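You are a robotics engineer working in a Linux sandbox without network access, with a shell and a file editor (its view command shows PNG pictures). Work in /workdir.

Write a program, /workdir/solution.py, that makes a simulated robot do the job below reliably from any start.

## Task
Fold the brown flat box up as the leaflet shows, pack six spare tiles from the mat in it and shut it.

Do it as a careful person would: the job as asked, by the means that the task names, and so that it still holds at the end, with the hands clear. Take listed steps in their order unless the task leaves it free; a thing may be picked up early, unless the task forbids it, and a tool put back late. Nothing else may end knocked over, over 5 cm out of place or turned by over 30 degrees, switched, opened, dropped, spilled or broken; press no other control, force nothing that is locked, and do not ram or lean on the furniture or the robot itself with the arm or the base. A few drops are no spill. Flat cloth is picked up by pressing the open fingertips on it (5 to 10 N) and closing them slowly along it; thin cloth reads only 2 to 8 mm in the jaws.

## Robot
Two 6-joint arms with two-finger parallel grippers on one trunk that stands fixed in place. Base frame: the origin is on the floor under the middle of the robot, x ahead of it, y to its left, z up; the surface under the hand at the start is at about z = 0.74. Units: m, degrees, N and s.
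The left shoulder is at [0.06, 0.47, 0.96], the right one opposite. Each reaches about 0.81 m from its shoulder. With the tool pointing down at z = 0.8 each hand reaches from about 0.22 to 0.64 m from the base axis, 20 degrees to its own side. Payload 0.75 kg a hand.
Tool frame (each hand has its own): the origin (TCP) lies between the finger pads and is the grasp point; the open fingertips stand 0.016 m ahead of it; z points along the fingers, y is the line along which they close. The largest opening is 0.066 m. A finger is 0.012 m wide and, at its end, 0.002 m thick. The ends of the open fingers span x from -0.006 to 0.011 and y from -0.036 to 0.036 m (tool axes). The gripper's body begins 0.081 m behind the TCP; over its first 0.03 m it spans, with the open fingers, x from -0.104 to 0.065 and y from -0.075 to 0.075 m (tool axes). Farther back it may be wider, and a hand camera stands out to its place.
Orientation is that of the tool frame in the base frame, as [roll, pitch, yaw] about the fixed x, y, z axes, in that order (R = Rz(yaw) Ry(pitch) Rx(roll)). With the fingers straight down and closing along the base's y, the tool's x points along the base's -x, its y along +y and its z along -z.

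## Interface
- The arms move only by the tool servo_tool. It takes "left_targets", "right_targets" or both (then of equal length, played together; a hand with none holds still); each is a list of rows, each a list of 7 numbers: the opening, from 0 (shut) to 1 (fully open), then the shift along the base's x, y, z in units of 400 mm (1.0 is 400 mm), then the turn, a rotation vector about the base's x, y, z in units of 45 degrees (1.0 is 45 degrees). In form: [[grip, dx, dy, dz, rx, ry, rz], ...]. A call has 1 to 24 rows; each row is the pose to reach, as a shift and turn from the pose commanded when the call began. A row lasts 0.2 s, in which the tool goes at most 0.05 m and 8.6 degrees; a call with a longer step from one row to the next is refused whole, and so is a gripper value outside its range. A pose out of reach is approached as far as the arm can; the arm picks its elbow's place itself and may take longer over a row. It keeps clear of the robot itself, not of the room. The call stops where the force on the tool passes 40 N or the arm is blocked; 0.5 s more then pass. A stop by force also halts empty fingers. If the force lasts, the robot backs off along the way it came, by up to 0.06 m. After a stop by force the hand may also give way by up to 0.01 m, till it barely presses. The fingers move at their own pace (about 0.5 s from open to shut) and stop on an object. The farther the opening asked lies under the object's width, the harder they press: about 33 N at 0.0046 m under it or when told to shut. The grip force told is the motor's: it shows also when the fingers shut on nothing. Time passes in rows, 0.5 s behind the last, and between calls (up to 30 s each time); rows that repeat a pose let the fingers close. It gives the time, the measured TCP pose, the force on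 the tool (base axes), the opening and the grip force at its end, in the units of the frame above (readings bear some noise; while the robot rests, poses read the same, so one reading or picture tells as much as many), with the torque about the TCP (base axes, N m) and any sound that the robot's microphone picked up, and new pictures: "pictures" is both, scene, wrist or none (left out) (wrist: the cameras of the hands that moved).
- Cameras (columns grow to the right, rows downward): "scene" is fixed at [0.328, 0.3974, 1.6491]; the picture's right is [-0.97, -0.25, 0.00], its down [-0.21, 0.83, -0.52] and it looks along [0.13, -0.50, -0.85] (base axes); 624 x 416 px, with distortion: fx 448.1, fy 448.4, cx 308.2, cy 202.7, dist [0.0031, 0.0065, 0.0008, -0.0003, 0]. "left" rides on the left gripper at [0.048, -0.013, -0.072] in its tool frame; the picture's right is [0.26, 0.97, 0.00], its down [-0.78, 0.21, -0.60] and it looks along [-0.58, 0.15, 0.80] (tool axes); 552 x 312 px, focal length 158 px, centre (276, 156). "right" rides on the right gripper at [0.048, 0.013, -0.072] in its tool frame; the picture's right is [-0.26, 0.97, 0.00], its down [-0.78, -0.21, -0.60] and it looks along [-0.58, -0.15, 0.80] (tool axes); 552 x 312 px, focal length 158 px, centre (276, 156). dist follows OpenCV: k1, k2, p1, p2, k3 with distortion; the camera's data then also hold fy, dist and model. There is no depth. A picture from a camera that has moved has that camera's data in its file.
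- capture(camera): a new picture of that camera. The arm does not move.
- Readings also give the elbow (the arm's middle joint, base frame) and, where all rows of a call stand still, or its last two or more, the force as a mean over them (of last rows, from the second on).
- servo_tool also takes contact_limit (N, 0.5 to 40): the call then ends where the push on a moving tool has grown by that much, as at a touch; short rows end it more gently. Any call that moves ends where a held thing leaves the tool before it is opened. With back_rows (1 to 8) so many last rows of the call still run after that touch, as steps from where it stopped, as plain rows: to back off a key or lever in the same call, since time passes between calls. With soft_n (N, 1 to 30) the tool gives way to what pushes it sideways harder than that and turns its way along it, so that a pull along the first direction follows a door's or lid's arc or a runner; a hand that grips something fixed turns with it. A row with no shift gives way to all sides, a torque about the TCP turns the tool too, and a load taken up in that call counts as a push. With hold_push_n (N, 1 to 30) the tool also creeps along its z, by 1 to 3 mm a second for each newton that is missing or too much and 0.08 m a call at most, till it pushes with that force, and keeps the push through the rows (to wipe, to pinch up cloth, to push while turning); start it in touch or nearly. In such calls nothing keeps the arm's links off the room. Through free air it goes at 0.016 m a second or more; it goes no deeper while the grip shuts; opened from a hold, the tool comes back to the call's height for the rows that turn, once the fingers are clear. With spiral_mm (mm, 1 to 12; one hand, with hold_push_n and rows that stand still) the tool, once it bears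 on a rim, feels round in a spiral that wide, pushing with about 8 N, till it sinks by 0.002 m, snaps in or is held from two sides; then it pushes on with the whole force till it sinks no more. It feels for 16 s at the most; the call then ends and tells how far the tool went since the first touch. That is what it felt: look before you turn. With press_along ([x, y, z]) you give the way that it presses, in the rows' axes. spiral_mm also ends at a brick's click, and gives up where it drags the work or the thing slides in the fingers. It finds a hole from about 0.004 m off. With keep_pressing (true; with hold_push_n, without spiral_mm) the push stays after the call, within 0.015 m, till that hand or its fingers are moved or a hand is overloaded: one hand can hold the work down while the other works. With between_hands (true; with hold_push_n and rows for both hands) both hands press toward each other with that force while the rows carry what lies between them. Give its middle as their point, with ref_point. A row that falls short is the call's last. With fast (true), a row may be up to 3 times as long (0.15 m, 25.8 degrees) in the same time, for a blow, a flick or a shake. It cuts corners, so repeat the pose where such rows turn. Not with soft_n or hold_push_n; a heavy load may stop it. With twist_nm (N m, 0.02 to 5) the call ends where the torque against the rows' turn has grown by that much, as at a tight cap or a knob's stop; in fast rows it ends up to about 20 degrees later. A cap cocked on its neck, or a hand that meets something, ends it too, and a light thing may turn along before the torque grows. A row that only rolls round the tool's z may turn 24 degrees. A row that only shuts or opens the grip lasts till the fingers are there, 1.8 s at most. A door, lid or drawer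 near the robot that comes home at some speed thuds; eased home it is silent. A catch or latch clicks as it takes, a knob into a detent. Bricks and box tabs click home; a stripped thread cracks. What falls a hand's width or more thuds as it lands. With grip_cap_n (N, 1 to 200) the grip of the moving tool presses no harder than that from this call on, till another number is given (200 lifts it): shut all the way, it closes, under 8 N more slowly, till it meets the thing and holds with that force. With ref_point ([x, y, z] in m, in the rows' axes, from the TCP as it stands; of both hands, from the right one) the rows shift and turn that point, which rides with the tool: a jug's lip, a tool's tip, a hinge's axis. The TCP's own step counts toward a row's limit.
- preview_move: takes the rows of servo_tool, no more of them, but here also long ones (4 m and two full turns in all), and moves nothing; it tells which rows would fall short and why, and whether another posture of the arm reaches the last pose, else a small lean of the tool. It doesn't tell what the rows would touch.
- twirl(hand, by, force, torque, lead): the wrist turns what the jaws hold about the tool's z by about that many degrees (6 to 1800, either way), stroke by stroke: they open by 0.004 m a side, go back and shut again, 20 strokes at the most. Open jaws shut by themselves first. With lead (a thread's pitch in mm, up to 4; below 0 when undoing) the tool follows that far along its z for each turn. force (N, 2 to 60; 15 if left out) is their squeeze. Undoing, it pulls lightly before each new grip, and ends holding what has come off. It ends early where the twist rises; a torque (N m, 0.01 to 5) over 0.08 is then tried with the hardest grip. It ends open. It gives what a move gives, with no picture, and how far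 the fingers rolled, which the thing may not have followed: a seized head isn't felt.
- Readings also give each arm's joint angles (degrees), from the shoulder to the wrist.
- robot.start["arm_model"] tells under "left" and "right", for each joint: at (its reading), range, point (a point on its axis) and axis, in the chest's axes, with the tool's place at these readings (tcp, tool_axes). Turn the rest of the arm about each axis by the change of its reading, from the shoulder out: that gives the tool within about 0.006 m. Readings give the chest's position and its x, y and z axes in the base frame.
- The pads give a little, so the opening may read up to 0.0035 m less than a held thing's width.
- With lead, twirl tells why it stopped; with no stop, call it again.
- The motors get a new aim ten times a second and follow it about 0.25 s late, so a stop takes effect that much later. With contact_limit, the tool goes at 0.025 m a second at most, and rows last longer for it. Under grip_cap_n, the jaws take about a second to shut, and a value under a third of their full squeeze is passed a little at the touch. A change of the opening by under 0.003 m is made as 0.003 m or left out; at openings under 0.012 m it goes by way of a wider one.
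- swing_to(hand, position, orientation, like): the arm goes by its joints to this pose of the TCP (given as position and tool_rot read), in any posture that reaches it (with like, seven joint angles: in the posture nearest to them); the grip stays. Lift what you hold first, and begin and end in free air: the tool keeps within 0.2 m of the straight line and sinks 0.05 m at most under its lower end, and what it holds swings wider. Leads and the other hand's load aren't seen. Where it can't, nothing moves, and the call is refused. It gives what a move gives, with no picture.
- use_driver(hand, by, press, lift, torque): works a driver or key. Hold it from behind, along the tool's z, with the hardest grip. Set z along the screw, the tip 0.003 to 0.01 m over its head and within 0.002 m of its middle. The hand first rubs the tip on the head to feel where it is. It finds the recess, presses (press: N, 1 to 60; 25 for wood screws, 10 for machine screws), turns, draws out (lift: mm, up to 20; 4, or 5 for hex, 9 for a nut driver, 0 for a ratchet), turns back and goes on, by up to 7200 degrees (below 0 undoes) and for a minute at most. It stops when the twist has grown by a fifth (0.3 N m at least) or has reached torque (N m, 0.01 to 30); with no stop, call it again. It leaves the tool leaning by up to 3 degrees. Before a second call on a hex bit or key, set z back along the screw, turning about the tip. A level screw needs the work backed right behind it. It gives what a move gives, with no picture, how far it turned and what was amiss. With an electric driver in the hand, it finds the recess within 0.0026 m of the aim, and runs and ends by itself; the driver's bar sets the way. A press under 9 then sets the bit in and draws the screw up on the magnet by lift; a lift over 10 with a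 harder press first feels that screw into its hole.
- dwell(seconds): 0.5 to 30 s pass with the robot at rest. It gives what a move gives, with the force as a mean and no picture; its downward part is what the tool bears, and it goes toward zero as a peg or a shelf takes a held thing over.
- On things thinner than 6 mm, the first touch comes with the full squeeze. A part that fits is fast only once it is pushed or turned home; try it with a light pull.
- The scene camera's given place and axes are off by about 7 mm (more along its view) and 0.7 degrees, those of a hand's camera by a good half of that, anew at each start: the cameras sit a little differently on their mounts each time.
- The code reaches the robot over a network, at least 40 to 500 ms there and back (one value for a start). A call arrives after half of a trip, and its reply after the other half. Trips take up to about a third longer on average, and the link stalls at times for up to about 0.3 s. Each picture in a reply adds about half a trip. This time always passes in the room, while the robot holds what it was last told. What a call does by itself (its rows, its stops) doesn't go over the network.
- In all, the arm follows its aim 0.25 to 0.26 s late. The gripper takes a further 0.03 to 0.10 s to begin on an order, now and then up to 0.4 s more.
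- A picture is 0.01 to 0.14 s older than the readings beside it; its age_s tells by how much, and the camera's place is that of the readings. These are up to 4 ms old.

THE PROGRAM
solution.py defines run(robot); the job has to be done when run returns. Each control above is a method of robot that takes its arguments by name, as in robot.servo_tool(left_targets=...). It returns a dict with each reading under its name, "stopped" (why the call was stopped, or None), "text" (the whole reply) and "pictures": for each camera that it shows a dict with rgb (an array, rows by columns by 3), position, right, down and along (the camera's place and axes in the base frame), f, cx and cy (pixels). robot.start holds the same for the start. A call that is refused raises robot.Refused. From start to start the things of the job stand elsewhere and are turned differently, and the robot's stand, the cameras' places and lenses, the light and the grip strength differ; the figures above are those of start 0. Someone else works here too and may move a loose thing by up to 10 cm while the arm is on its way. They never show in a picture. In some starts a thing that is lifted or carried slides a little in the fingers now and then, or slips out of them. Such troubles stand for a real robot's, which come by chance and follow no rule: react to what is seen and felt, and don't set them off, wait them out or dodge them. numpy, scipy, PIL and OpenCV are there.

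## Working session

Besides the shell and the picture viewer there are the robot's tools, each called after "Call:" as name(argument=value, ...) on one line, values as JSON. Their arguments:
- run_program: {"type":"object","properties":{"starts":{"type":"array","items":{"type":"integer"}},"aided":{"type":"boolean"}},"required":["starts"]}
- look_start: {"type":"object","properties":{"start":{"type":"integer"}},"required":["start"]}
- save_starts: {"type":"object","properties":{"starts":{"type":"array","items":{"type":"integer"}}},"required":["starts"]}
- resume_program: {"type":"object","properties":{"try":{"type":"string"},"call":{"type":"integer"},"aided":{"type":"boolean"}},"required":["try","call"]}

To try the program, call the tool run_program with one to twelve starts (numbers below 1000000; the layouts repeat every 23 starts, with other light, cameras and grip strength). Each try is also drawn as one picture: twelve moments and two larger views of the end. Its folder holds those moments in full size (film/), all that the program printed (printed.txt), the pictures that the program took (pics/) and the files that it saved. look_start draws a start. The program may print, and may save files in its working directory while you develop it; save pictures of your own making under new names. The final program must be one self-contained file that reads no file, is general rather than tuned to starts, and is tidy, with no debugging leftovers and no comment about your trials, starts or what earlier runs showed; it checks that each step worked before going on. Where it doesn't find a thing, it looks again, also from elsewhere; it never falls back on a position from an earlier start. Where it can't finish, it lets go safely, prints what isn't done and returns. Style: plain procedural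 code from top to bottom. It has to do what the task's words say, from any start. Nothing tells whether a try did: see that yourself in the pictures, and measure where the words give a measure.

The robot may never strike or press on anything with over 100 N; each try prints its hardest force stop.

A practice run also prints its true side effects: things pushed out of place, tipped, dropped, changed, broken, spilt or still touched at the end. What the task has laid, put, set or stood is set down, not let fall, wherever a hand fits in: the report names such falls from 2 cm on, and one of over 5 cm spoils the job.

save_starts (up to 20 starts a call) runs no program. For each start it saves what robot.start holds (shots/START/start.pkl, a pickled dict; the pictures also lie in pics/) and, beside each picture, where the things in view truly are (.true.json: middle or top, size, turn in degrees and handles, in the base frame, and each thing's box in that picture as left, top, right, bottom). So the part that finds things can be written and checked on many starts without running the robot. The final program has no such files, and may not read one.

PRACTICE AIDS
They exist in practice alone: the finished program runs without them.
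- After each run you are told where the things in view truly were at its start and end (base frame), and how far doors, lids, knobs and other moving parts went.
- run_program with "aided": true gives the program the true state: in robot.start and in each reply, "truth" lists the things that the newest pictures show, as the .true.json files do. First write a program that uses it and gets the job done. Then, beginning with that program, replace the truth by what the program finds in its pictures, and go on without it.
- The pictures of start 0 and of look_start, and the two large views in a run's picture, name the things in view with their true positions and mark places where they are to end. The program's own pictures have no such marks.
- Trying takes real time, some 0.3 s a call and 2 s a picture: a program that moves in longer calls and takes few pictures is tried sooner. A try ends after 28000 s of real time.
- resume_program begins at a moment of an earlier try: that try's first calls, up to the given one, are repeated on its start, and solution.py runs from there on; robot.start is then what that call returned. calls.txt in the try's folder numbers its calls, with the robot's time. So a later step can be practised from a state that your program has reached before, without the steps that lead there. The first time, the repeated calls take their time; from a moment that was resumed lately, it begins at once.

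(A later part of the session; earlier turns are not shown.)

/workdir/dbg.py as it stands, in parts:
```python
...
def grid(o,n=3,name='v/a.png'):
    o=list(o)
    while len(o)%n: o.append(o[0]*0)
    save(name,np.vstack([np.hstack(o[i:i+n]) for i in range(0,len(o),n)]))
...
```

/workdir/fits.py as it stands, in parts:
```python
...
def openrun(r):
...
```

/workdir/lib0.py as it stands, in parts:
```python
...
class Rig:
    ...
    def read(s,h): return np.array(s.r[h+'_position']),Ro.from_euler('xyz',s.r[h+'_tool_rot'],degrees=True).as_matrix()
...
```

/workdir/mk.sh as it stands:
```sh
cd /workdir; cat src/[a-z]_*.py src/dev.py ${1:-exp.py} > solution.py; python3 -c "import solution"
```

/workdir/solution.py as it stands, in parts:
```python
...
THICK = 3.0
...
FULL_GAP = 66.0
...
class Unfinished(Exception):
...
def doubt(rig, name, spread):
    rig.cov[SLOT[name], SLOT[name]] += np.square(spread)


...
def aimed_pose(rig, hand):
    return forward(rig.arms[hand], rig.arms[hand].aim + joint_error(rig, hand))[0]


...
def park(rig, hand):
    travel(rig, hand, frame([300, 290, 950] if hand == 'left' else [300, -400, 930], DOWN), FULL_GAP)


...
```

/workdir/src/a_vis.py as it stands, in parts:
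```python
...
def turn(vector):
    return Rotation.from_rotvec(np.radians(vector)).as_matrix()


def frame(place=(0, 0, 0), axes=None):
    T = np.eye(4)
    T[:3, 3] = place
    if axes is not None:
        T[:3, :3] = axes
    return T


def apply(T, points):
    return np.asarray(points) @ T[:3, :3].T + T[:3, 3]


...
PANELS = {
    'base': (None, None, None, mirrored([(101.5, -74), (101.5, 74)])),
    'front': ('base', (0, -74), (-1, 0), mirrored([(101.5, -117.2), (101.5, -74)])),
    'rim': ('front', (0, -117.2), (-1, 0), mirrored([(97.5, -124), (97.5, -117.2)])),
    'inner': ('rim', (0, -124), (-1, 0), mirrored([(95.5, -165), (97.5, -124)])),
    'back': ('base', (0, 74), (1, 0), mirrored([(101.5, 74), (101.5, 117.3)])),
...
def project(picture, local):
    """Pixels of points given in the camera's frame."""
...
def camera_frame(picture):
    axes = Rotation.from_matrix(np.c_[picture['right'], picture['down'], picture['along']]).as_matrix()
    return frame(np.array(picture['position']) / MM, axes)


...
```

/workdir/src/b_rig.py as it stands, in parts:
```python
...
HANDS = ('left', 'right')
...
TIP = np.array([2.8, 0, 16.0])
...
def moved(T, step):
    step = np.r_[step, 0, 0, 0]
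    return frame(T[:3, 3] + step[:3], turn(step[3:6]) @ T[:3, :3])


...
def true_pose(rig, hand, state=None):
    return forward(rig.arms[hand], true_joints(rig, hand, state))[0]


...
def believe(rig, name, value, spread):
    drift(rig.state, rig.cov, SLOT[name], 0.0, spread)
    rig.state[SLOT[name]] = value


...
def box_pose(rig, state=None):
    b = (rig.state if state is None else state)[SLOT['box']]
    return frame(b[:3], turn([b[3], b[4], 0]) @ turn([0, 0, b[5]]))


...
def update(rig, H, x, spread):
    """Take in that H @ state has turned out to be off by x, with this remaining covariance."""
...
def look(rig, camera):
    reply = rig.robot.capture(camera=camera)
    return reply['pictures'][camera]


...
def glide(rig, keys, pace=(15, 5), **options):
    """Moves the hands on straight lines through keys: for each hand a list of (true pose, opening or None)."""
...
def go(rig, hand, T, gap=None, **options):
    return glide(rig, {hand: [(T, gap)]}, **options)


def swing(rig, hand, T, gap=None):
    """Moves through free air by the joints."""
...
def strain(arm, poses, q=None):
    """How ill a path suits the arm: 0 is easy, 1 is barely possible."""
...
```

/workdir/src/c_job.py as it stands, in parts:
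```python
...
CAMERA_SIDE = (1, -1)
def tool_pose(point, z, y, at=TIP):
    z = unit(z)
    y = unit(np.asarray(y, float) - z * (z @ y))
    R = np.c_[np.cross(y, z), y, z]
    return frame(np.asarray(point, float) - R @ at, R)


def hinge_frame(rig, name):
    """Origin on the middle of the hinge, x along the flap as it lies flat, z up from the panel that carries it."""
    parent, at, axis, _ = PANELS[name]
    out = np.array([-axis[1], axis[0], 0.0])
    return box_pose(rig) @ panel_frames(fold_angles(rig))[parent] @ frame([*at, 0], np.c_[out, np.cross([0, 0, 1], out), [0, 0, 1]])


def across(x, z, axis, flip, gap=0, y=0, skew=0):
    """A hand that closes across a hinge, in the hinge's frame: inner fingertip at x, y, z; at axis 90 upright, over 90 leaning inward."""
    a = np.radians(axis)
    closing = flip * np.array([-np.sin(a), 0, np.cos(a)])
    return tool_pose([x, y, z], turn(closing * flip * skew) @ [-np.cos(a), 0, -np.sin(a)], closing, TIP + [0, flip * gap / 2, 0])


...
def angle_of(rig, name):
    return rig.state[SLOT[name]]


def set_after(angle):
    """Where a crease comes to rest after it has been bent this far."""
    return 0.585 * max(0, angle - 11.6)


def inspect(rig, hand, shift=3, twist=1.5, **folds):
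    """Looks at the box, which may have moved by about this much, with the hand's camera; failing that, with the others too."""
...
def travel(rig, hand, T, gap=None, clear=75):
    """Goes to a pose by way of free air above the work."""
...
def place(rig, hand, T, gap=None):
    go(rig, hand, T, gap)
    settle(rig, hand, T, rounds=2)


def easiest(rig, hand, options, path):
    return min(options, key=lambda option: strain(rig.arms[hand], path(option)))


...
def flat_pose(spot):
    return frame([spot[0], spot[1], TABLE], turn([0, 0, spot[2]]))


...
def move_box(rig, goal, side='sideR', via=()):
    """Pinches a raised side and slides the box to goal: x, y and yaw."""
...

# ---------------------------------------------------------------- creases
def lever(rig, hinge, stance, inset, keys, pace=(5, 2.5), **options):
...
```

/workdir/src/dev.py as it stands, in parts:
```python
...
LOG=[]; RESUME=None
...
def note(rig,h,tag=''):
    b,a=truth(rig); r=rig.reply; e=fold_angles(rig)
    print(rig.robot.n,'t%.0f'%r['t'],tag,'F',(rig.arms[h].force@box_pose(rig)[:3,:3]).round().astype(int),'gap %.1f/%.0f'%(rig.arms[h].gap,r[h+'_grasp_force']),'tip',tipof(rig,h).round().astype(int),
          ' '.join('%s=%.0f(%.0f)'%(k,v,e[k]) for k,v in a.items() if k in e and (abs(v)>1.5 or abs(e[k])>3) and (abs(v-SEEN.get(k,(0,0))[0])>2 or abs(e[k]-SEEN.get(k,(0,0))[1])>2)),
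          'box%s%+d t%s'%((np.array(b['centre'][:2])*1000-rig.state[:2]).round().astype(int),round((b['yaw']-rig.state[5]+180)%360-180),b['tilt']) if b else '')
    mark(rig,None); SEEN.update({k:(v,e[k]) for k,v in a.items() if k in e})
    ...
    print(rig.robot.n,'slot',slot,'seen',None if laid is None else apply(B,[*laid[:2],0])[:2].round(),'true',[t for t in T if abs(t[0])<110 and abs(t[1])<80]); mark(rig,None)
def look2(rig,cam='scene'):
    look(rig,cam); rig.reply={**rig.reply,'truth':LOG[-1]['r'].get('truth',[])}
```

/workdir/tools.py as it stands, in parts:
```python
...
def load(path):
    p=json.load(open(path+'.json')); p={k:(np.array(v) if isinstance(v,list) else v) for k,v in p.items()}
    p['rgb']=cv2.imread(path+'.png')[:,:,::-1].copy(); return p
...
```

```bash
cd /workdir
python3 - <<'E'
s=open('/workdir/src/dev.py').read()
a=s.index('def look2')
s=s[:a]+'''def look2(rig,cams=('scene',)):
    T={}
    for cam in cams:
        look(rig,cam); T.update({t['name']:t for t in LOG[-1]['r'].get('truth',[])})
    rig.reply={**rig.reply,'truth':list(T.values())}
'''
open('/workdir/src/dev.py','w').write(s)
E
cat > exp.py <<'E'
RESUME=('050',727)
def experiment(rig):
    move_box(rig,(370,-195,216))
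    h='right'; arm=rig.arms[h]
    G=tool_pose([-101.5,-25,26],turn([40,0,0])@[0,0,-1],[-1,0,0])
    pol=lambda r,a,c=(0,0): (c[0]+r*np.cos(np.radians(a)),c[1]+r*np.sin(np.radians(a)))
    def P(xz,axis,st,gap=0): return hinge_frame(rig,'back')@across(*xz,axis,st[0],-gap,y=st[2],skew=st[1])
    st=(1,0,0)
    travel(rig,h,P((181,70),90,st),60); inspect(rig,h); note(rig,h,'seen')
    travel(rig,'left',moved(box_pose(rig)@G,[0,0,55]),50); inspect(rig,'left')
    place(rig,'left',box_pose(rig)@G)
    glide(rig,{'left':[(box_pose(rig)@G,g) for g in (35,20,0)]},rest=2,grip_cap_n=30)
    go(rig,'left',true_pose(rig,'left'),push={'left':([0,0,-9],TIP)},rest=1); note(rig,'left','held')
    inspect(rig,h)
    place(rig,h,P(pol(182,5),90,st))
    glide(rig,{h:[(P(pol(182,5),90,st),g) for g in (35,20,0)]},rest=2,grip_cap_n=12); note(rig,h,'pinch')
    glide(rig,{h:[(P(pol(182,a+5),90+.82*a,st),0) for a in (15,30,45,60)]},pace=(8,4)); look2(rig,('left','right')); note(rig,h,'lift')
    glide(rig,{h:[(P(pol(182,a+5),90+.82*a,st),g) for a,g in ((45,0),(30,0),(17,0),(17,25),(17,50))]},pace=(8,4),rest=2); note(rig,h,'open')
    go(rig,h,P(pol(188,38),100,st),pace=(10,4))
    believe(rig,'back',17,5); inspect(rig,h,3,1,lid=4,tuck=4); note(rig,h,'rest')
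    b=angle_of(rig,'back')
    glide(rig,{h:[(P(pol(225,b+15),70,st),0),(P(pol(215,b-7),55,st),0),(P(pol(176,b-7),55,st),0)]},pace=(10,4)); look2(rig,('right',)); note(rig,h,'under')
    for r,a in ((170,25),(160,45),(155,65),(155,88)):
        go(rig,h,P(pol(r,a),55,st),0,pace=(8,4)); look2(rig,('left','right')); note(rig,h,'back%d'%a)
    for a in (15,30,45):
        go(rig,h,P(pol(105,88+a,(0,43.2)),55+a/2.5,st),0,pace=(8,4)); look2(rig,('left','right')); note(rig,h,'lid%d'%a)
E
sh mk.sh
```

```text
(no output)
```

Call:
resume_program(try="050_start14", call=727, aided=true)

```text
start 14: the program ran to its end; ended at 1561 s after 57 calls; force stops 0; side effects: tile box lid is still touched; tile box left side is still touched; picture: runs/051_start14/film.png
truly, at the start (base frame, m): brown flat box middle [0.416, -0.17, 0.741], turned -175.0 degrees; spare tile middle [0.389, 0.31, 0.757], turned 162.0 degrees; brown flat box inside top [0.416, -0.172, 0.743], turned -175.0 degrees; spare tile middle [0.434, 0.126, 0.757], turned 165.0 degrees; spare tile middle [0.352, 0.144, 0.757], turned 163.0 degrees; spare tile middle [0.452, 0.209, 0.757], turned 170.0 degrees; spare tile middle [0.37, 0.227, 0.757], turned 175.0 degrees; spare tile middle [0.471, 0.292, 0.757], turned 172.0 degrees; mat middle [0.411, 0.218, 0.744], turned 168.0 degrees; brown flat box right front ear middle [0.285, -0.084, 0.741], turned to -0.0 degrees (shut 90.0, open 0.0); brown flat box right side middle [0.293, -0.181, 0.741], turned to 0.0 degrees (shut 90.0, open 0.0); brown flat box wall top middle [0.405, -0.05, 0.741], turned to -0.0 degrees (shut 90.0, open 0.0); brown flat box front wall middle [0.407, -0.075, 0.741], turned to -0.0 degrees (shut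 90.0, open 0.0); brown flat box inner wall middle [0.403, -0.026, 0.741], turned to 0.0 degrees (shut 90.0, open 0.0); brown flat box right back ear middle [0.302, -0.276, 0.741], turned to 0.0 degrees (shut 90.0, open 0.0); brown flat box back wall middle [0.424, -0.265, 0.741], turned to -0.0 degrees (shut 90.0, open 0.0)
truly, at the end (base frame, m): brown flat box middle [0.368, -0.192, 0.741], turned -144.0 degrees; spare tile middle [0.389, 0.31, 0.757], turned 162.0 degrees; spare tile middle [0.434, 0.126, 0.757], turned 165.0 degrees; spare tile middle [0.352, 0.144, 0.757], turned 163.0 degrees; spare tile middle [0.37, 0.227, 0.757], turned 175.0 degrees; brown flat box left side middle [0.45, -0.132, 0.763], turned to 89.1 degrees (shut 90.0, open 0.0); brown flat box lid middle [0.383, -0.213, 0.835], turned to 43.0 degrees (shut 90.0, open 0.0); brown flat box lid flap middle [0.347, -0.163, 0.874], turned to 83.8 degrees (shut 90.0, open 0.0); brown flat box left back ear middle [0.472, -0.204, 0.763], turned to 90.1 degrees (shut 90.0, open 0.0); brown flat box inner wall middle [0.328, -0.137, 0.763], turned to 88.4 degrees (shut 90.0, open 0.0); brown flat box wall top middle [0.326, -0.134, 0.785], turned to 90.6 degrees (shut 90.0, open 0.0); brown flat box front wall middle [0.324, -0.132, 0.763], turned to 89.3 degrees (shut 90.0, open 0.0); brown flat box right lid wing middle [0.296, -0.259, 0.825], turned to 88.1 degrees (shut 90.0, open 0.0); brown flat box back wall middle [0.411, -0.252, 0.763], turned to 90.6 degrees (shut 90.0, open 0.0); brown flat box right back ear middle [0.346, -0.294, 0.763], turned to 90.1 degrees (shut 90.0, open 0.0); brown flat box right side middle [0.285, -0.251, 0.763], turned to 89.6 degrees (shut 90.0, open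 0.0)
truly, parts that move: brown flat box right front ear turns from 90 (shut) to 0 (open) degrees: -0 at the start, -0 to 89.5 on the way, 89.5 at the end; brown flat box right side turns from 90 (shut) to 0 (open) degrees: 0 at the start, 0 to 90.2 on the way, 89.6 at the end; brown flat box wall top turns from 90 (shut) to 0 (open) degrees: -0 at the start, -0 to 90.7 on the way, 90.6 at the end; brown flat box front wall turns from 90 (shut) to 0 (open) degrees: -0 at the start, -0 to 89.4 on the way, 89.3 at the end; brown flat box inner wall turns from 90 (shut) to 0 (open) degrees: 0 at the start, 0 to 88.4 on the way, 88.4 at the end; brown flat box right back ear turns from 90 (shut) to 0 (open) degrees: 0 at the start, 0 to 158.1 on the way, 90.1 at the end; brown flat box back wall turns from 90 (shut) to 0 (open) degrees: -0 at the start, -0.1 to 90.6 on the way, 90.6 at the end; brown flat box right lid wing turns from 90 (shut) to 0 (open) degrees: 88.2 at the start, 88.1 to 88.2 on the way, 88.1 at the end
737 t1486 moved F [ 1  0 -3] gap 62.1/0 tip [98 -1 68] sideR=90(92) bearR=87(89) rim=91(90) inner=88(89) front=89(90) wingR=88(88) bearL=87(90) box[3 3]-1 t0
   FIX 741 tuck 84 91
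741 t1493 seen F [ 4 -3  0] gap 59.1/0 tip [  5 256  73] tuck=84(84) wingL=88(90) box[ 0 -1]-1 t0
749 t1507 held F [ 1 -5 15] gap 2.1/24 tip [-104  -26   26] sideL=89(92) fearL=90(90) box[-1  4]+0 t0
753 t1515 pinch F [ 3 -1 -1] gap 2.3/12 tip [  1 257  18] tuck=90(82) box[0 2]-1 t0
757 t1522 lift F [6 4 3] gap 2.3/12 tip [  0 157 166] tuck=79(82) lid=14(0) box[0 2]-1 t0
759 t1530 open F [ 3 -2  1] gap 50.4/0 tip [  0 243  69] tuck=84(82) box[0 2]-1 t0
761 t1532 rest F [-1  0 -2] gap 50.4/0 tip [  5 222 117] tuck=84(85) box[-2  1]-1 t0
763 t1538 under F [-6  5 -2] gap 0.0/12 tip [ -1 249  27]  box[-2  1]-1 t0
766 t1541 back25 F [-6  5 -2] gap 0.0/11 tip [  0 231  70] lid=2(-1) box[-2  1]-1 t0
769 t1544 back45 F [-5  6 -1] gap 0.0/12 tip [  0 191 112] lid=9(-1) box[-2  1]-1 t0
772 t1548 back65 F [-6  4 -2] gap 0.0/11 tip [ -1 142 139]  box[-2  1]-1 t0
775 t1551 back88 F [-5  3 -1] gap 0.0/11 tip [ -1  82 153]  box[-2  1]-1 t0
778 t1554 lid15 F [-6  4  0] gap 0.0/11 tip [ -1  53 147] lid=12(-1) box[-2  1]-1 t0
781 t1557 lid30 F [-5  3  0] gap 0.0/11 tip [ -1  29 137] lid=27(-1) box[-2  1]-1 t0
784 t1560 lid45 F [-3  2  0] gap 0.0/11 tip [ -1   5 122] lid=43(-1) box[-2  1]-1 t0
MARK 784 end
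```

```bash
cd /workdir; cat > exp.py <<'E'
RESUME=('051',784)
def experiment(rig):
    h='right'; arm=rig.arms[h]
    pol=lambda r,a,c=(0,0): (c[0]+r*np.cos(np.radians(a)),c[1]+r*np.sin(np.radians(a)))
    def P(xz,axis,st=(1,0,0),gap=0): return hinge_frame(rig,'back')@across(*xz,axis,st[0],-gap,y=st[2],skew=st[1])
    R=lambda e,r=95: P(pol(r,178-e,(0,43.2)),62)
    believe(rig,'back',90,1)
    go(rig,h,R(40),0,pace=(8,4))
    T=true_pose(rig,'left'); go(rig,'left',T,40,rest=3)
    go(rig,'left',T@frame([0,0,-60])); look2(rig,('left','right')); note(rig,h,'left off')
    Lp=lambda y,z,f: box_pose(rig)@tool_pose([0,y,z],turn([50,0,0])@[0,0,-1],[f,0,0])
    print([strain(rig.arms['left'],[Lp(-110,70,f),Lp(-57,60,f)]) for f in (1,-1)])
    swing(rig,'left',Lp(-125,95,-1),0)
    go(rig,h,R(19),0,pace=(8,4)); 
    place(rig,'left',Lp(-100,64,-1),0); look2(rig,('left','right')); note(rig,h,'ready')
    go(rig,'left',Lp(-57,63,-1),pace=(6,4)); look2(rig,('left',)); note(rig,'left','tuck in')
    glide(rig,{h:[(R(13),0),(R(8),0)],'left':[(Lp(-58,59,-1),0),(Lp(-66,57,-1),0)]},pace=(4,4)); look2(rig,('left',)); note(rig,h,'e8')
    go(rig,'left',Lp(-120,75,-1)); look2(rig,('left',)); note(rig,h,'left back')
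    for f in (2,6,12):
        go(rig,h,R(0),push={h:([0,0,-f],TIP)},pace=(4,4),rest=2); look2(rig,('left',)); note(rig,h,'press%d'%f)
    for e in (4,10,25,45):
        go(rig,h,R(e),pace=(4,4),rest=2); look2(rig,('left',)); note(rig,h,'up%d'%e)
E
sh mk.sh
```

```text
(no output)
```

Call:
resume_program(try="051_start14", call=784, aided=true)

```text
start 14: the program ran to its end; ended at 1601 s after 30 calls; force stops 0; side effects: tile box lid is still touched; picture: runs/052_start14/film.png
truly, at the start (base frame, m): brown flat box middle [0.416, -0.17, 0.741], turned -175.0 degrees; spare tile middle [0.389, 0.31, 0.757], turned 162.0 degrees; brown flat box inside top [0.416, -0.172, 0.743], turned -175.0 degrees; spare tile middle [0.434, 0.126, 0.757], turned 165.0 degrees; spare tile middle [0.352, 0.144, 0.757], turned 163.0 degrees; spare tile middle [0.452, 0.209, 0.757], turned 170.0 degrees; spare tile middle [0.37, 0.227, 0.757], turned 175.0 degrees; spare tile middle [0.471, 0.292, 0.757], turned 172.0 degrees; mat middle [0.411, 0.218, 0.744], turned 168.0 degrees; brown flat box right front ear middle [0.285, -0.084, 0.741], turned to -0.0 degrees (shut 90.0, open 0.0); brown flat box right side middle [0.293, -0.181, 0.741], turned to 0.0 degrees (shut 90.0, open 0.0); brown flat box wall top middle [0.405, -0.05, 0.741], turned to -0.0 degrees (shut 90.0, open 0.0); brown flat box front wall middle [0.407, -0.075, 0.741], turned to -0.0 degrees (shut 90.0, open 0.0); brown flat box inner wall middle [0.403, -0.026, 0.741], turned to 0.0 degrees (shut 90.0, open 0.0); brown flat box right back ear middle [0.302, -0.276, 0.741], turned to 0.0 degrees (shut 90.0, open 0.0); brown flat box back wall middle [0.424, -0.265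, 0.741], turned to -0.0 degrees (shut 90.0, open 0.0)
truly, at the end (base frame, m): brown flat box middle [0.356, -0.19, 0.741], turned -143.0 degrees; spare tile middle [0.389, 0.31, 0.757], turned 162.0 degrees; spare tile middle [0.434, 0.126, 0.757], turned 165.0 degrees; spare tile middle [0.352, 0.144, 0.757], turned 163.0 degrees; spare tile middle [0.452, 0.209, 0.757], turned 170.0 degrees; spare tile middle [0.37, 0.227, 0.757], turned 175.0 degrees; spare tile middle [0.471, 0.292, 0.757], turned 172.0 degrees; brown flat box lid middle [0.378, -0.219, 0.831], turned to 61.0 degrees (shut 90.0, open 0.0); brown flat box lid flap middle [0.341, -0.169, 0.869], turned to 84.0 degrees (shut 90.0, open 0.0); brown flat box wall top middle [0.314, -0.133, 0.784], turned to 91.8 degrees (shut 90.0, open 0.0); brown flat box front wall middle [0.312, -0.13, 0.763], turned to 89.3 degrees (shut 90.0, open 0.0); brown flat box inner wall middle [0.316, -0.136, 0.763], turned to 87.3 degrees (shut 90.0, open 0.0); brown flat box back wall middle [0.404, -0.254, 0.762], turned to 74.6 degrees (shut 90.0, open 0.0); brown flat box right lid wing middle [0.292, -0.267, 0.822], turned to 88.1 degrees (shut 90.0, open 0.0); brown flat box left back ear middle [0.461, -0.201, 0.763], turned to 88.3 degrees (shut 90.0, open 0.0); brown flat box left side middle [0.438, -0.129, 0.763], turned to 89.4 degrees (shut 90.0, open 0.0)
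truly, parts that move: brown flat box right front ear turns from 90 (shut) to 0 (open) degrees: -0 at the start, -0 to -0 on the way, -0 at the end; brown flat box right side turns from 90 (shut) to 0 (open) degrees: 0 at the start, 0 to 90.2 on the way, 89.6 at the end; brown flat box wall top turns from 90 (shut) to 0 (open) degrees: -0 at the start, -0 to 91.8 on the way, 91.8 at the end; brown flat box front wall turns from 90 (shut) to 0 (open) degrees: -0 at the start, -0 to 89.3 on the way, 89.3 at the end; brown flat box inner wall turns from 90 (shut) to 0 (open) degrees: 0 at the start, 0 to 88.4 on the way, 87.3 at the end; brown flat box right back ear turns from 90 (shut) to 0 (open) degrees: 0 at the start, 0 to 87.2 on the way, 87.2 at the end; brown flat box back wall turns from 90 (shut) to 0 (open) degrees: -0 at the start, -0.1 to 90.6 on the way, 74.6 at the end; brown flat box left back ear turns from 90 (shut) to 0 (open) degrees: 87.3 at the start, 87 to 90.1 on the way, 88.3 at the end
789 t1566 left off F [-1  0  3] gap 0.0/11 tip [  0   4 107] lid=47(-1) tuck=84(85) wingL=88(90) sideL=89(92) wingR=88(88) rim=92(90) back=91(90) inner=87(89) box[-9  2]+0 t0
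[np.float64(1.158504055399006), np.float64(0.46582621138165897)]
794 t1574 ready F [-1  1  2] gap 0.0/12 tip [ -2 -14  78] lid=69(-1) front=89(90) box[-10   4]+0 t0
796 t1577 tuck in F [-2 -6  2] gap 0.0/19 tip [  1 -58  61] tuck=129(85) box[-10   3]+0 t0
798 t1580 e8 F [-1  3  5] gap 0.0/11 tip [ -2 -17  62] tuck=118(85) lid=79(-1) box[-8  3]+0 t0
800 t1582 left back F [-2  1  3] gap 0.0/11 tip [ -1 -19  61] tuck=96(85) box[-9  3]+0 t0
802 t1585 press2 F [0 1 4] gap 0.0/11 tip [  2 -20  45] lid=91(-1) tuck=90(85) box[-12   2]+0 t0
804 t1587 press6 F [-1  1  9] gap 0.0/12 tip [  2 -20  42]  box[-12   2]+0 t0
806 t1589 press12 F [-4  1 16] gap 0.0/11 tip [  2 -20  42]  box[-12   2]+0 t0
808 t1591 up4 F [ 1  1 -3] gap 0.0/12 tip [  2 -21  52] lid=90(-1) back=87(90) box[-13   2]+0 t0
810 t1594 up10 F [ 0  0 -2] gap 0.0/12 tip [ -1 -18  63] lid=83(-1) box[-13   2]+0 t0
812 t1597 up25 F [ 1 -1 -3] gap 0.0/12 tip [ -1 -10  86] lid=70(-1) tuck=84(85) back=84(90) box[-13   2]+0 t0
814 t1601 up45 F [ 0 -1 -3] gap 0.0/11 tip [ -1  10 112] lid=61(-1) back=75(90) box[-14   3]+0 t0
MARK 814 end
```

```bash
cd /workdir
cat t8.py; cat dbg.py tools.py | head -80; python3 -c "
import json,glob
names=set()
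for f in glob.glob('shots/*/pics/*.true.json'):
    j=json.load(open(f))
    for t in (j if isinstance(j,list) else j.get('things',[])): names.add(t['name'])
print(names)"
```

```text
from dbg import *
import json
o=[]
for s in range(23):
    p=load('shots/%d/pics/000_scene'%s); th=json.load(open('shots/%d/pics/000_scene.true.json'%s))['things']
    Y,X=np.meshgrid(np.arange(450,-700,-4.),np.arange(950,50,-4.)); P=np.dstack([X,Y,X*0+740])
    im=cv2.remap(p['rgb'],project(p,apply(np.linalg.inv(camera_frame(p)),P)).astype(np.float32),None,cv2.INTER_AREA)
    f=lambda x,y:(int((450-y)/4),int((950-x)/4))
    for x in range(200,900,100):
        for y in range(-600,401,100): cv2.circle(im,f(x,y),2 if (x,y)==(400,-200) else 1,(0,0,255),-1)
    b=[t for t in th if t['name']=='brown flat box']
    if b:
        B=boxT(b[0]['centre'],b[0]['yaw'])
        for n in PANELS: cv2.polylines(im,[np.array([f(*q[:2]) for q in apply(B,np.c_[np.array(PANELS[n][3]),np.zeros(len(PANELS[n][3]))])])],True,(255,0,255),1)
    cv2.putText(im,str(s),(3,18),0,.6,(255,0,0),2); o.append(im)
grid(o,6)
from solution import *
from tools import load,save
def draw(p,view,angles={},sc=1,col=(0,0,255),im=None):
    if im is None: im=cv2.resize(p['rgb'],None,fx=sc,fy=sc,interpolation=cv2.INTER_CUBIC)
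    F=panel_frames(angles); eye=np.linalg.inv(view)[:3,3]
    for n,T in F.items():
        c=np.array(PANELS[n][3],float); z=1.5*np.sign(apply(np.linalg.inv(T),eye)[2])
        for a,b in zip(c,np.roll(c,-1,0)):
            P=np.linspace(a,b,max(2,int(np.linalg.norm(b-a)/4))); P=apply(T,np.c_[P,np.full(len(P),z)]); L=apply(view,P)
            for u in project(p,L[(L[:,2]>15)&~hidden(P,eye,F)]):
                if np.abs(u).max()<3000: cv2.circle(im,tuple(np.int32(np.rint((u+.5)*sc-.5))),0 if sc==1 else 1,col,-1)
    return im
def grid(o,n=3,name='v/a.png'):
    o=list(o)
    while len(o)%n: o.append(o[0]*0)
    save(name,np.vstack([np.hstack(o[i:i+n]) for i in range(0,len(o),n)]))
def boxT(c,yaw): return frame([c[0]*1000,c[1]*1000,740],turn([0,0,yaw]))
import json,pickle,cv2,numpy as np
def load(path):
    p=json.load(open(path+'.json')); p={k:(np.array(v) if isinstance(v,list) else v) for k,v in p.items()}
    p['rgb']=cv2.imread(path+'.png')[:,:,::-1].copy(); return p
def proj(p,P):
    d=np.asarray(P)-p['position']; z=d@p['along']; x=d@p['right']/z; y=d@p['down']/z
    if 'dist' in p:
        k1,k2,p1,p2,k3=p['dist']; r=x*x+y*y; s=1+k1*r+k2*r*r+k3*r**3
        x,y=x*s+2*p1*x*y+p2*(r+2*x*x),y*s+p1*(r+2*y*y)+2*p2*x*y
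    return np.stack([p['cx']+p['f']*x,p['cy']+p.get('fy',p['f'])*y],-1)
def top(p,c,yaw,xr=(-.17,.17),yr=(-.2,.32),res=.0005,z=.743):
    X,Y=np.meshgrid(np.arange(*xr,res),np.arange(yr[1],yr[0],-res)); y=np.radians(yaw)
    P=np.stack([c[0]+X*np.cos(y)-Y*np.sin(y),c[1]+X*np.sin(y)+Y*np.cos(y),X*0+z],-1)
    u=proj(p,P).astype(np.float32)-.5
    return cv2.remap(p['rgb'],u[...,0],u[...,1],cv2.INTER_CUBIC)
def save(n,im): cv2.imwrite(n,im[:,:,::-1])
{'brown flat box right back ear', 'brown flat box lid', 'brown flat box front wall', 'brown flat box left back ear', 'brown flat box back wall', 'brown flat box left lid wing', 'brown flat box right front ear', 'spare tile', 'brown flat box right side', 'brown flat box left front ear', 'brown flat box right lid wing', 'brown flat box inside', 'brown flat box wall top', 'brown flat box inner wall', 'brown flat box', 'brown flat box left side', 'mat'}
```

```bash
cd /workdir; cat > t11.py <<'E'
from dbg import *
import json,sys
o=[]
for s in range(23):
    p=load('shots/%d/pics/000_scene'%s); th=json.load(open('shots/%d/pics/000_scene.true.json'%s))['things']
    Y,X=np.meshgrid(np.arange(350,-700,-4.),np.arange(900,120,-4.)); P=np.dstack([X,Y,X*0+740])
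    im=cv2.remap(p['rgb'],project(p,apply(np.linalg.inv(camera_frame(p)),P)).astype(np.float32),None,cv2.INTER_AREA)
    f=lambda x,y:(int((350-y)/4),int((900-x)/4))
    for spot,col,skip in (((385,-205,212),(0,0,255),()),((365,-160,250),(255,0,255),('sideL','sideR','fearL','fearR','bearL','bearR'))):
        B=flat_pose(spot)
        for n in PANELS:
            if n not in skip: cv2.polylines(im,[np.array([f(*q[:2]) for q in apply(B,np.c_[np.array(PANELS[n][3]),np.zeros(len(PANELS[n][3]))])])],True,col,1)
    cv2.circle(im,f(*apply(flat_pose((385,-205,212)),[0,370,0])[:2]),8,(255,255,0),1)
    cv2.putText(im,str(s),(3,18),0,.6,(255,0,0),2); o.append(im)
grid(o,6)
E
python3 t11.py
```

```text
(no output)
```

View /workdir/v/a.png

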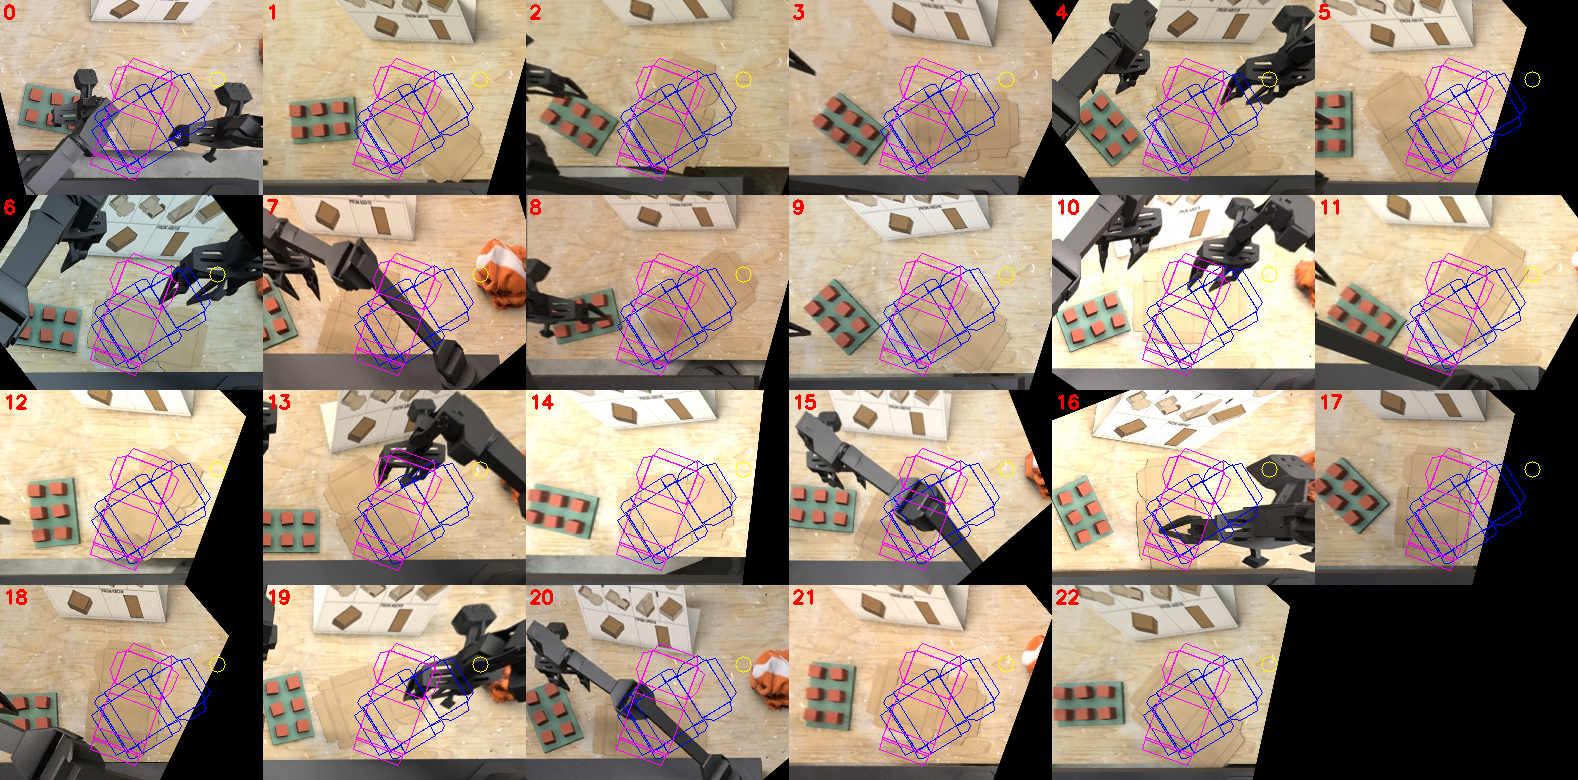

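```bash
cd /workdir
cat scan3.py | head -40; python3 -c "
from fits import *
rig,L=openrun(52)
for h in HANDS: print(rig.arms[h].limits.T)"
```

```text
from solution import *
import sys
rig=pickle.load(open('runs/046_start14/mark631.pkl','rb'))
def H(B,name):
    parent, at, axis, _ = PANELS[name]; out = np.array([-axis[1], axis[0], 0.0])
    return B @ frame([*at, 1.5], np.c_[out, np.cross([0, 0, 1], out), [0, 0, 1]])
R,L=rig.arms['right'],rig.arms['left']
for spot in [(350,-170,238),(365,-165,238),(365,-160,245),(350,-155,250),(360,-175,230),(345,-165,225)]:
    B=flat_pose(spot); o=[]
    for n in ('wingR','wingL','tuck'):
        o.append(min(strain(R,[H(B,n)@across(-24,z,a,f,g,skew=s*max(0,a-95)/37) for z,a,g in ((70,90,66),(0,87,66),(0,134,20))]) for f in (1,-1) for s in (0,20,-20)))
    Hf=H(B,'front')
    for y in (40,-40,65,-65):
      best=min((strain(L,[Hf@across(x,z,a,f,g,y=y,skew=s) for x,z,a,g in ((50,100,85,40),(40,60,70,40),(-10,60,70,40),(-35,45,80,45),(-25,10,90,30),(-8,6,90,12))]),f,s) for f in (1,-1) for s in (-32,-24,24,32))
      o.append('y%d %.2f/%d/%d'%(y,*best))
    t=min(max(strain(R,[B@tool_pose([x,y,z],[0,0,-1],[0,f,0]) for z in (80,10)]) for x in (-52,52) for y in (-15,40)) for f in (1,-1))
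    print(spot,[round(v,2) if not isinstance(v,str) else v for v in o],'tiles %.2f'%t)
[[-175. -104.    2. -175. -105. -175.]
 [ 175.   70.  178.  175.  126.  175.]]
[[-175. -104.    2. -175. -105. -175.]
 [ 175.   70.  178.  175.  126.  175.]]
```

```bash
cd /workdir; cp src/c_job.py c_job_old.py; python3 - <<'E'
s=open('src/c_job.py').read()
a=s.index('# ---------------------------------------------------------------- creases')
s=s[:a]+'''# ---------------------------------------------------------------- holding the box
def hold_down(rig, hand, spot, lean):
    """Presses the shut fingertips on the flat card at spot, the hand leaning toward the lid by so many degrees."""
    along = turn([-lean, 0, 0]) @ [0, 0, -1]
    grip = easiest(rig, hand, [tool_pose([*spot, THICK], along, closing) for closing in ([1, 0, 0], [-1, 0, 0], [0, 1, 0], [0, -1, 0])],
                   lambda G: [box_pose(rig) @ G])
    travel(rig, hand, moved(box_pose(rig) @ grip, [0, 0, 65]), 0)
    place(rig, hand, moved(box_pose(rig) @ grip, [0, 0, 6]))
    go(rig, hand, box_pose(rig) @ grip, push={hand: ([0, 0, -10], TIP)}, rest=1)


def let_go(rig, hand, gap=None, rise=70):
    if gap is not None:
        go(rig, hand, aimed_pose(rig, hand), gap, rest=3)
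    go(rig, hand, moved(aimed_pose(rig, hand), [0, 0, rise]))


# ---------------------------------------------------------------- creases
STEEP = 134


def lever(rig, hinge, stance, inset, keys, press=14, pace=(5, 2.5), **options):
    """With the right hand's inner fingertip pressing inside the hinge, goes through keys of (axis, expected gap, opening asked)."""
    flip, skew = stance
    poses = [(hinge @ across(-inset, 1.5, axis, flip, gap, skew=skew * max(0, axis - 95) / 37), asked) for axis, gap, asked in keys]
    glide(rig, {'right': poses}, pace=pace, rest=1, push={'right': ([0, 0, -press], TIP + [0, flip * rig.arms['right'].gap / 2, 0])}, **options)


def jaw_gap(inset, length, axis, angle):
    """The opening at which the jaws hold a flap at this angle."""
    a, b = np.radians(axis), np.radians(angle)
    return np.where(b < a, inset * np.sin(a) + length * np.sin(np.minimum(a - b, np.pi / 2)) + 2, inset * np.sin(b) / np.cos(b - a))


def stroke(rig, hinge, stance, inset, length, angle, axes, squeeze, least=0):
    """Shuts the jaws on a flap's edge, leans the hand through these axes and lets go. Returns where the flap should come to rest."""
    arm, span, press = rig.arms['right'], inset + length * np.cos(np.radians(angle)), 14
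    lever(rig, hinge, stance, inset, [(axes[0], FULL_GAP, FULL_GAP)], grip_cap_n=squeeze)
    lever(rig, hinge, stance, inset, [(axes[0], span, span - 8), (axes[0], span, 0.5 * least)])
    note(rig, 'right', 'shut')
    for axis in axes[1:]:
        press -= 0.7 * max(0, arm.force[2] - 23)
        lever(rig, hinge, stance, inset, [(axis, max(0, arm.gap - (1 if axis < 100 else 4)), min(least, arm.gap - 3) if least else 0)], press)
        note(rig, 'right', 'lean')
        if arm.gap < 2:
            break
    reached = 0 if arm.gap < 2 else np.argmin(np.abs(jaw_gap(inset, length, axis, np.arange(170)) - arm.gap))
    lever(rig, hinge, stance, inset, [(axis - 2, arm.gap, arm.gap), (axis - 8, FULL_GAP, FULL_GAP), (92, FULL_GAP, FULL_GAP)], min(press, 6), (4, 4))
    return max(angle, set_after(reached))


def lever_path(hinge, stance):
    return [hinge @ across(-20, 0, axis, stance[0], 40, skew=stance[1] * (axis - 95) / 37) for axis in (90, STEEP)]


def crease_flap(rig, name, length, wanted, slack=4):
    """With one fingertip inside a hinge and the other at the flap's edge, levers the flap up, stroke by stroke,
    till the jaws can shut on it and fold it so far over that it comes to rest at the wanted angle."""
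    stance = easiest(rig, 'right', [(flip, skew) for skew in (0, 20, -20) for flip in CAMERA_SIDE], lambda s: lever_path(hinge_frame(rig, name), s))
    reach = wanted / 0.585 + 11.6
    last_inset = max(12, (length * np.sin(np.radians(reach - STEEP)) + 3) / np.sin(np.radians(STEEP)))
    pose = lambda inset, z, axis=90: hinge_frame(rig, name) @ across(-inset, z, axis, stance[0], FULL_GAP)
    travel(rig, 'right', pose(12, 70), FULL_GAP)
    inspect(rig, 'right')
    for _ in range(7):
        angle = angle_of(rig, name)
        if angle > wanted - slack:
            return
        inset = min(last_inset, FULL_GAP - 8 - length * np.cos(np.radians(angle)))
        axis = 87 if angle < 8 else 90
        place(rig, 'right', pose(inset, 20, axis), FULL_GAP)
        inspect(rig, 'right', 1, 0.5)
        place(rig, 'right', pose(inset, 7, axis))
        hinge = hinge_frame(rig, name)
        if angle < 8:
            angle = stroke(rig, hinge, stance, inset, length, angle, (87, 96, 107), 12)
        if angle > 4:
            least = float(jaw_gap(inset, length, STEEP, reach)) - 1 if reach < STEEP else 0
            angle = stroke(rig, hinge, stance, inset, length, angle, (90, 98, 110, 122, STEEP), 7, least)
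        go(rig, 'right', pose(inset, 55))
        believe(rig, name, angle, 7)
        inspect(rig, 'right', 4, 3, **({'inner': 3} if name == 'rim' else {}))
        note(rig, 'right', 'rest')
        if inset == last_inset and angle_of(rig, name) > 60:
            last_inset += 0.9 * (wanted - angle_of(rig, name))
    raise Unfinished('the %s would not take a crease' % name)


def at_ear(name, roll, z, flip):
    sx, sy = (1 if name[-1] == 'R' else -1), (1 if name[0] == 'b' else -1)
    return frame([sx * 101.5, sy * 70.7, z], turn([0, 0, sx * sy * roll])) @ tool_pose([0, sy * 39, 0], [0, 0, -1], [flip, 0, 0])


def crease_ear(rig, name):
    """Pinches an ear from above near its end and rolls it in so far that it comes to rest square to its side."""
    pose, top = lambda roll, z, flip: box_pose(rig) @ at_ear(name, roll, z, flip), 163
    for _ in range(3):
        start = max(0, angle_of(rig, name))
        flip = easiest(rig, 'right', CAMERA_SIDE, lambda f: [pose(roll, 25, f) for roll in np.linspace(start, top, 5)])
        travel(rig, 'right', pose(start, 70, flip), 50)
        inspect(rig, 'right')
        place(rig, 'right', pose(start, 25, flip))
        glide(rig, {'right': [(pose(start, 25, flip), gap) for gap in (30, 15, 0)]}, rest=2, grip_cap_n=25)
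        note(rig, 'right', 'pinched')
        glide(rig, {'right': [(pose(roll, 25, flip), 0) for roll in np.linspace(start, top, 12)[1:]]}, pace=(10, 7), rest=1)
        note(rig, 'right', 'rolled')
        glide(rig, {'right': [(pose(roll, 25, flip), gap) for roll, gap in ((145, 0), (125, 0), (105, 0), (88, 0), (88, 25), (88, 50))]}, pace=(10, 7), rest=1)
        go(rig, 'right', pose(88, 75, flip))
        believe(rig, name, 84, 7)
        inspect(rig, 'right', 2, 1, **{PANELS[name][0]: 2})
        note(rig, 'right', 'rest')
        if angle_of(rig, name) > 80:
            return
    raise Unfinished('an ear would not take a crease')


def crease_ears(rig):
    for side, x in (('R', -75), ('L', 60)):
        hold_down(rig, 'left', (x, -148), -38)
        for ear in ('bear', 'fear'):
            crease_ear(rig, ear + side)
        let_go(rig, 'left')
        park(rig, 'left')


# ---------------------------------------------------------------- the front wall
# Strokes of the left hand: keys of (x, z, axis, opening) for the lower fingertip in the hinge's frame, and the force that they take.
LIFT = [(43.2 * np.cos(_a) + 21 * np.cos(_b), 43.2 * np.sin(_a) + 21 * np.sin(_b), np.degrees(_b), 0)
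        for _a, _b in np.radians([(0, 46), (20, 50), (40, 54), (58, 58)])]
SCOOP = [([(96, 6, 46, 66), (70, 6, 46, 66), (60, 13, 46, 66), (60, 13, 46, 25), LIFT[0], LIFT[0]], None),
         (LIFT[1:], (-3, 0, 3)),
         ([(*LIFT[-1][:3], 30), (*LIFT[-1][:3], 66), (66, 28, 50, 66), (64, 7, 46, 66), (34, 7, 46, 66)], None),
         ([(16, 24, 48, 66), (3, 32, 50, 66), (-5, 33, 50, 66)], (-5, 0, 0)),
         ([(30, 24, 48, 66), (70, 28, 48, 66)], None)]
ROLL = [([(95, 22, 56, 35), (80, 22, 56, 35)], None),
        ([(51, 36, 56, 35), (26, 40, 56, 35), (1, 36, 56, 35)], (-5, 0, -1)),
        ([(1, 22, 56, 42), (1, 10, 56, 44)], (-1, 0, -5)),
        ([(1, 9, 56, 30), (1, 9, 56, 20)], (0, 0, -1))]


def at_front(hinge, key, stance, y):
    return hinge @ across(*key[:3], stance[0], -key[3], y=y, skew=stance[1])


def front_stance(rig, strokes, y):
    return easiest(rig, 'left', [(flip, skew) for skew in (0, 12, -12, 24, -24) for flip in (-1, 1)],
                   lambda stance: [at_front(hinge_frame(rig, 'front'), key, stance, y) for keys, _ in strokes for key in keys])


def play_front(rig, strokes, stance, y, squeeze):
    hinge = hinge_frame(rig, 'front')
    place(rig, 'left', at_front(hinge, strokes[0][0][0], stance, y), strokes[0][0][0][3])
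    for keys, force in strokes:
        push = {'left': (hinge[:3, :3] @ force, TIP)} if force else {}
        glide(rig, {'left': [(at_front(hinge, key, stance, y), key[3]) for key in keys]}, pace=(6, 4), push=push, grip_cap_n=squeeze, rest=2)
        look2(rig, ['left']); note(rig, 'left', 'front')


def crease_front(rig):
    """While the right hand holds the base, the left pinches the raised inner wall and lifts the front wall by it,
    then gets a finger under the front wall and pushes it upright."""
    stance = front_stance(rig, SCOOP, 0)
    for _ in range(4):
        travel(rig, 'left', at_front(hinge_frame(rig, 'front'), (95, 55, 50, 66), stance, 0), FULL_GAP, clear=55)
        inspect(rig, 'left')
        note(rig, 'left', 'seen')
        if angle_of(rig, 'front') > 38:
            return
        play_front(rig, SCOOP, stance, 0, 15)
        believe(rig, 'front', 45, 8)
        for name, spread in dict(inner=3, rim=10).items():
            doubt(rig, name, spread)
    raise Unfinished('the front wall would not rise')


def at_wall(x, y, z, flip, gap=0):
    """The upright right hand across the front wall, in the box's frame; the outer fingertip is at x, y, z."""
    return tool_pose([x, y, z], turn([0, 8, 0]) @ [0, 0, -1], [0, flip, 0], TIP - [0, flip * gap / 2, 0])


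def lock_front(rig):
    """The left hand rolls the inner wall over the ears and holds it down; the right squeezes it home and presses its tabs in."""
    stance = front_stance(rig, ROLL, -50)
    play_front(rig, ROLL, stance, -50, 10)
    for name, angle in dict(front=88, rim=85, inner=60, fearL=90, fearR=90).items():
        believe(rig, name, angle, 10 if name in ('rim', 'inner') else 3)
    let_go(rig, 'right')
    pose = lambda y, z, gap, x=55: (box_pose(rig) @ at_wall(x, y, z, 1, gap), gap)
    travel(rig, 'right', *pose(-92, 75, 66))
    inspect(rig, 'right', 4, 2)
    note(rig, 'right', 'over')
    place(rig, 'right', *pose(-90, 20, 66))
    place(rig, 'right', *pose(-88, 8, 66))
    glide(rig, {'right': [pose(-77, 8, gap) for gap in (50, 35, 22, 10, 0)]}, rest=4, grip_cap_n=200)
    look2(rig, ['left']); note(rig, 'right', 'squeezed')
'''
open('src/c_job.py','w').write(s)
E
cat > exp.py <<'E'
def experiment(rig): pass
E
sh mk.sh; cat > scan4.py <<'E'
from solution import *
import sys
rig=pickle.load(open('runs/046_start14/mark631.pkl','rb'))
def H(B,name):
    parent, at, axis, _ = PANELS[name]; out = np.array([-axis[1], axis[0], 0.0])
    return B @ frame([*at, 1.5], np.c_[out, np.cross([0, 0, 1], out), [0, 0, 1]])
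R,L=rig.arms['right'],rig.arms['left']
def best(arm,opts,path):
    v=[(strain(arm,path(o)),i) for i,o in enumerate(opts)]; m=min(v); return '%.2f%s'%(min(m[0],9.99),str(opts[m[1]]).replace(' ',''))
for spot in eval(sys.argv[1]):
    B=flat_pose(spot); o=[]
    for n in ('sideR','sideL','rim','wingR','wingL','tuck'):
        o.append(n+' '+best(R,[(f,s) for s in (0,20,-20) for f in (1,-1)],lambda s:lever_path(H(B,n),s)))
    for n in ('bearR','fearR','bearL','fearL'):
        o.append(n+' '+best(R,[1,-1],lambda f:[B@at_ear(n,r,25,f) for r in np.linspace(0,163,5)]))
    for x in (-75,60):
        o.append('hold%d '%x+best(L,[(1,0,0),(-1,0,0),(0,1,0),(0,-1,0)],lambda c:[B@tool_pose([x,-148,3],turn([38,0,0])@[0,0,-1],c)]))
    st=[(f,s) for s in (0,12,-12,24,-24) for f in (-1,1)]
    o.append('scoop '+best(L,st,lambda s:[at_front(H(B,'front'),k,s,0) for ks,_ in SCOOP for k in ks]))
    o.append('roll '+best(L,st,lambda s:[at_front(H(B,'front'),k,s,-50) for ks,_ in ROLL for k in ks]))
    o.append('sq '+best(R,[1,-1],lambda f:[B@at_wall(55,y,z,f,g) for y,z,g in ((-92,75,66),(-88,8,66))]))
    print(spot,' '.join(o))
E
python3 -c "
from solution import *
print(tool_pose([0,0,0],turn([0,8,0])@[0,0,-1],[0,1,0]))
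rig=pickle.load(open('runs/046_start14/mark631.pkl','rb'))
print(np.linalg.inv(box_pose(rig))@hinge_frame(rig,'front'))"
python3 scan4.py "[(415,-210,207),(400,-210,207),(400,-215,200),(400,-205,215),(420,-215,195),(390,-205,212)]"
```

```text
[[-1.   0.  -0.1  5. ]
 [ 0.   1.   0.   0. ]
 [ 0.1  0.  -1.  15.5]
 [ 0.   0.   0.   1. ]]
[[  0.    1.    0.    0. ]
 [ -1.   -0.    0.  -74. ]
 [  0.   -0.    1.    1.5]
 [  0.    0.    0.    1. ]]
(415, -210, 207) sideR 0.28(-1,20) sideL 0.62(1,20) rim 0.31(-1,0) wingR 0.30(-1,-20) wingL 0.54(-1,-20) tuck 0.31(1,0) bearR 0.19-1 fearR 0.191 bearL 0.291 fearL 0.42-1 hold-75 0.29(1,0,0) hold60 0.28(0,-1,0) scoop 0.92(1,0) roll 3.63(1,0) sq 0.14-1
(400, -210, 207) sideR 0.26(-1,20) sideL 0.63(1,20) rim 0.33(-1,0) wingR 0.27(-1,-20) wingL 0.56(-1,-20) tuck 0.32(1,0) bearR 0.19-1 fearR 0.191 bearL 0.261 fearL 0.35-1 hold-75 0.27(1,0,0) hold60 0.27(0,-1,0) scoop 0.68(-1,0) roll 1.27(1,0) sq 0.14-1
(400, -215, 200) sideR 0.25(1,20) sideL 0.54(1,20) rim 0.33(-1,-20) wingR 0.25(1,-20) wingL 0.68(-1,-20) tuck 0.34(1,20) bearR 0.19-1 fearR 0.201 bearL 0.231 fearL 0.37-1 hold-75 0.32(0,1,0) hold60 0.27(0,-1,0) scoop 1.60(-1,0) roll 4.74(-1,12) sq 0.14-1
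(400, -205, 215) sideR 0.28(-1,20) sideL 0.76(1,20) rim 0.31(-1,0) wingR 0.30(-1,-20) wingL 0.46(-1,-20) tuck 0.33(1,0) bearR 0.19-1 fearR 0.271 bearL 0.291 fearL 0.32-1 hold-75 0.25(0,-1,0) hold60 2.02(0,-1,0) scoop 1.03(-1,-24) roll 0.73(-1,0) sq 0.14-1
(420, -215, 195) sideR 0.26(1,20) sideL 0.48(1,20) rim 0.35(-1,0) wingR 0.26(1,-20) wingL 0.76(-1,-20) tuck 0.32(1,0) bearR 0.19-1 fearR 0.201 bearL 0.251 fearL 0.55-1 hold-75 0.43(0,1,0) hold60 0.28(0,1,0) scoop 1.32(1,12) roll 9.99(-1,-24) sq 0.15-1
(390, -205, 212) sideR 0.26(-1,20) sideL 0.70(1,20) rim 0.32(-1,0) wingR 0.27(-1,-20) wingL 0.51(-1,-20) tuck 0.34(1,0) bearR 0.19-1 fearR 0.661 bearL 0.261 fearL 0.31-1 hold-75 0.25(0,-1,0) hold60 2.05(0,-1,0) scoop 0.94(-1,-24) roll 0.66(-1,0) sq 0.14-1
```

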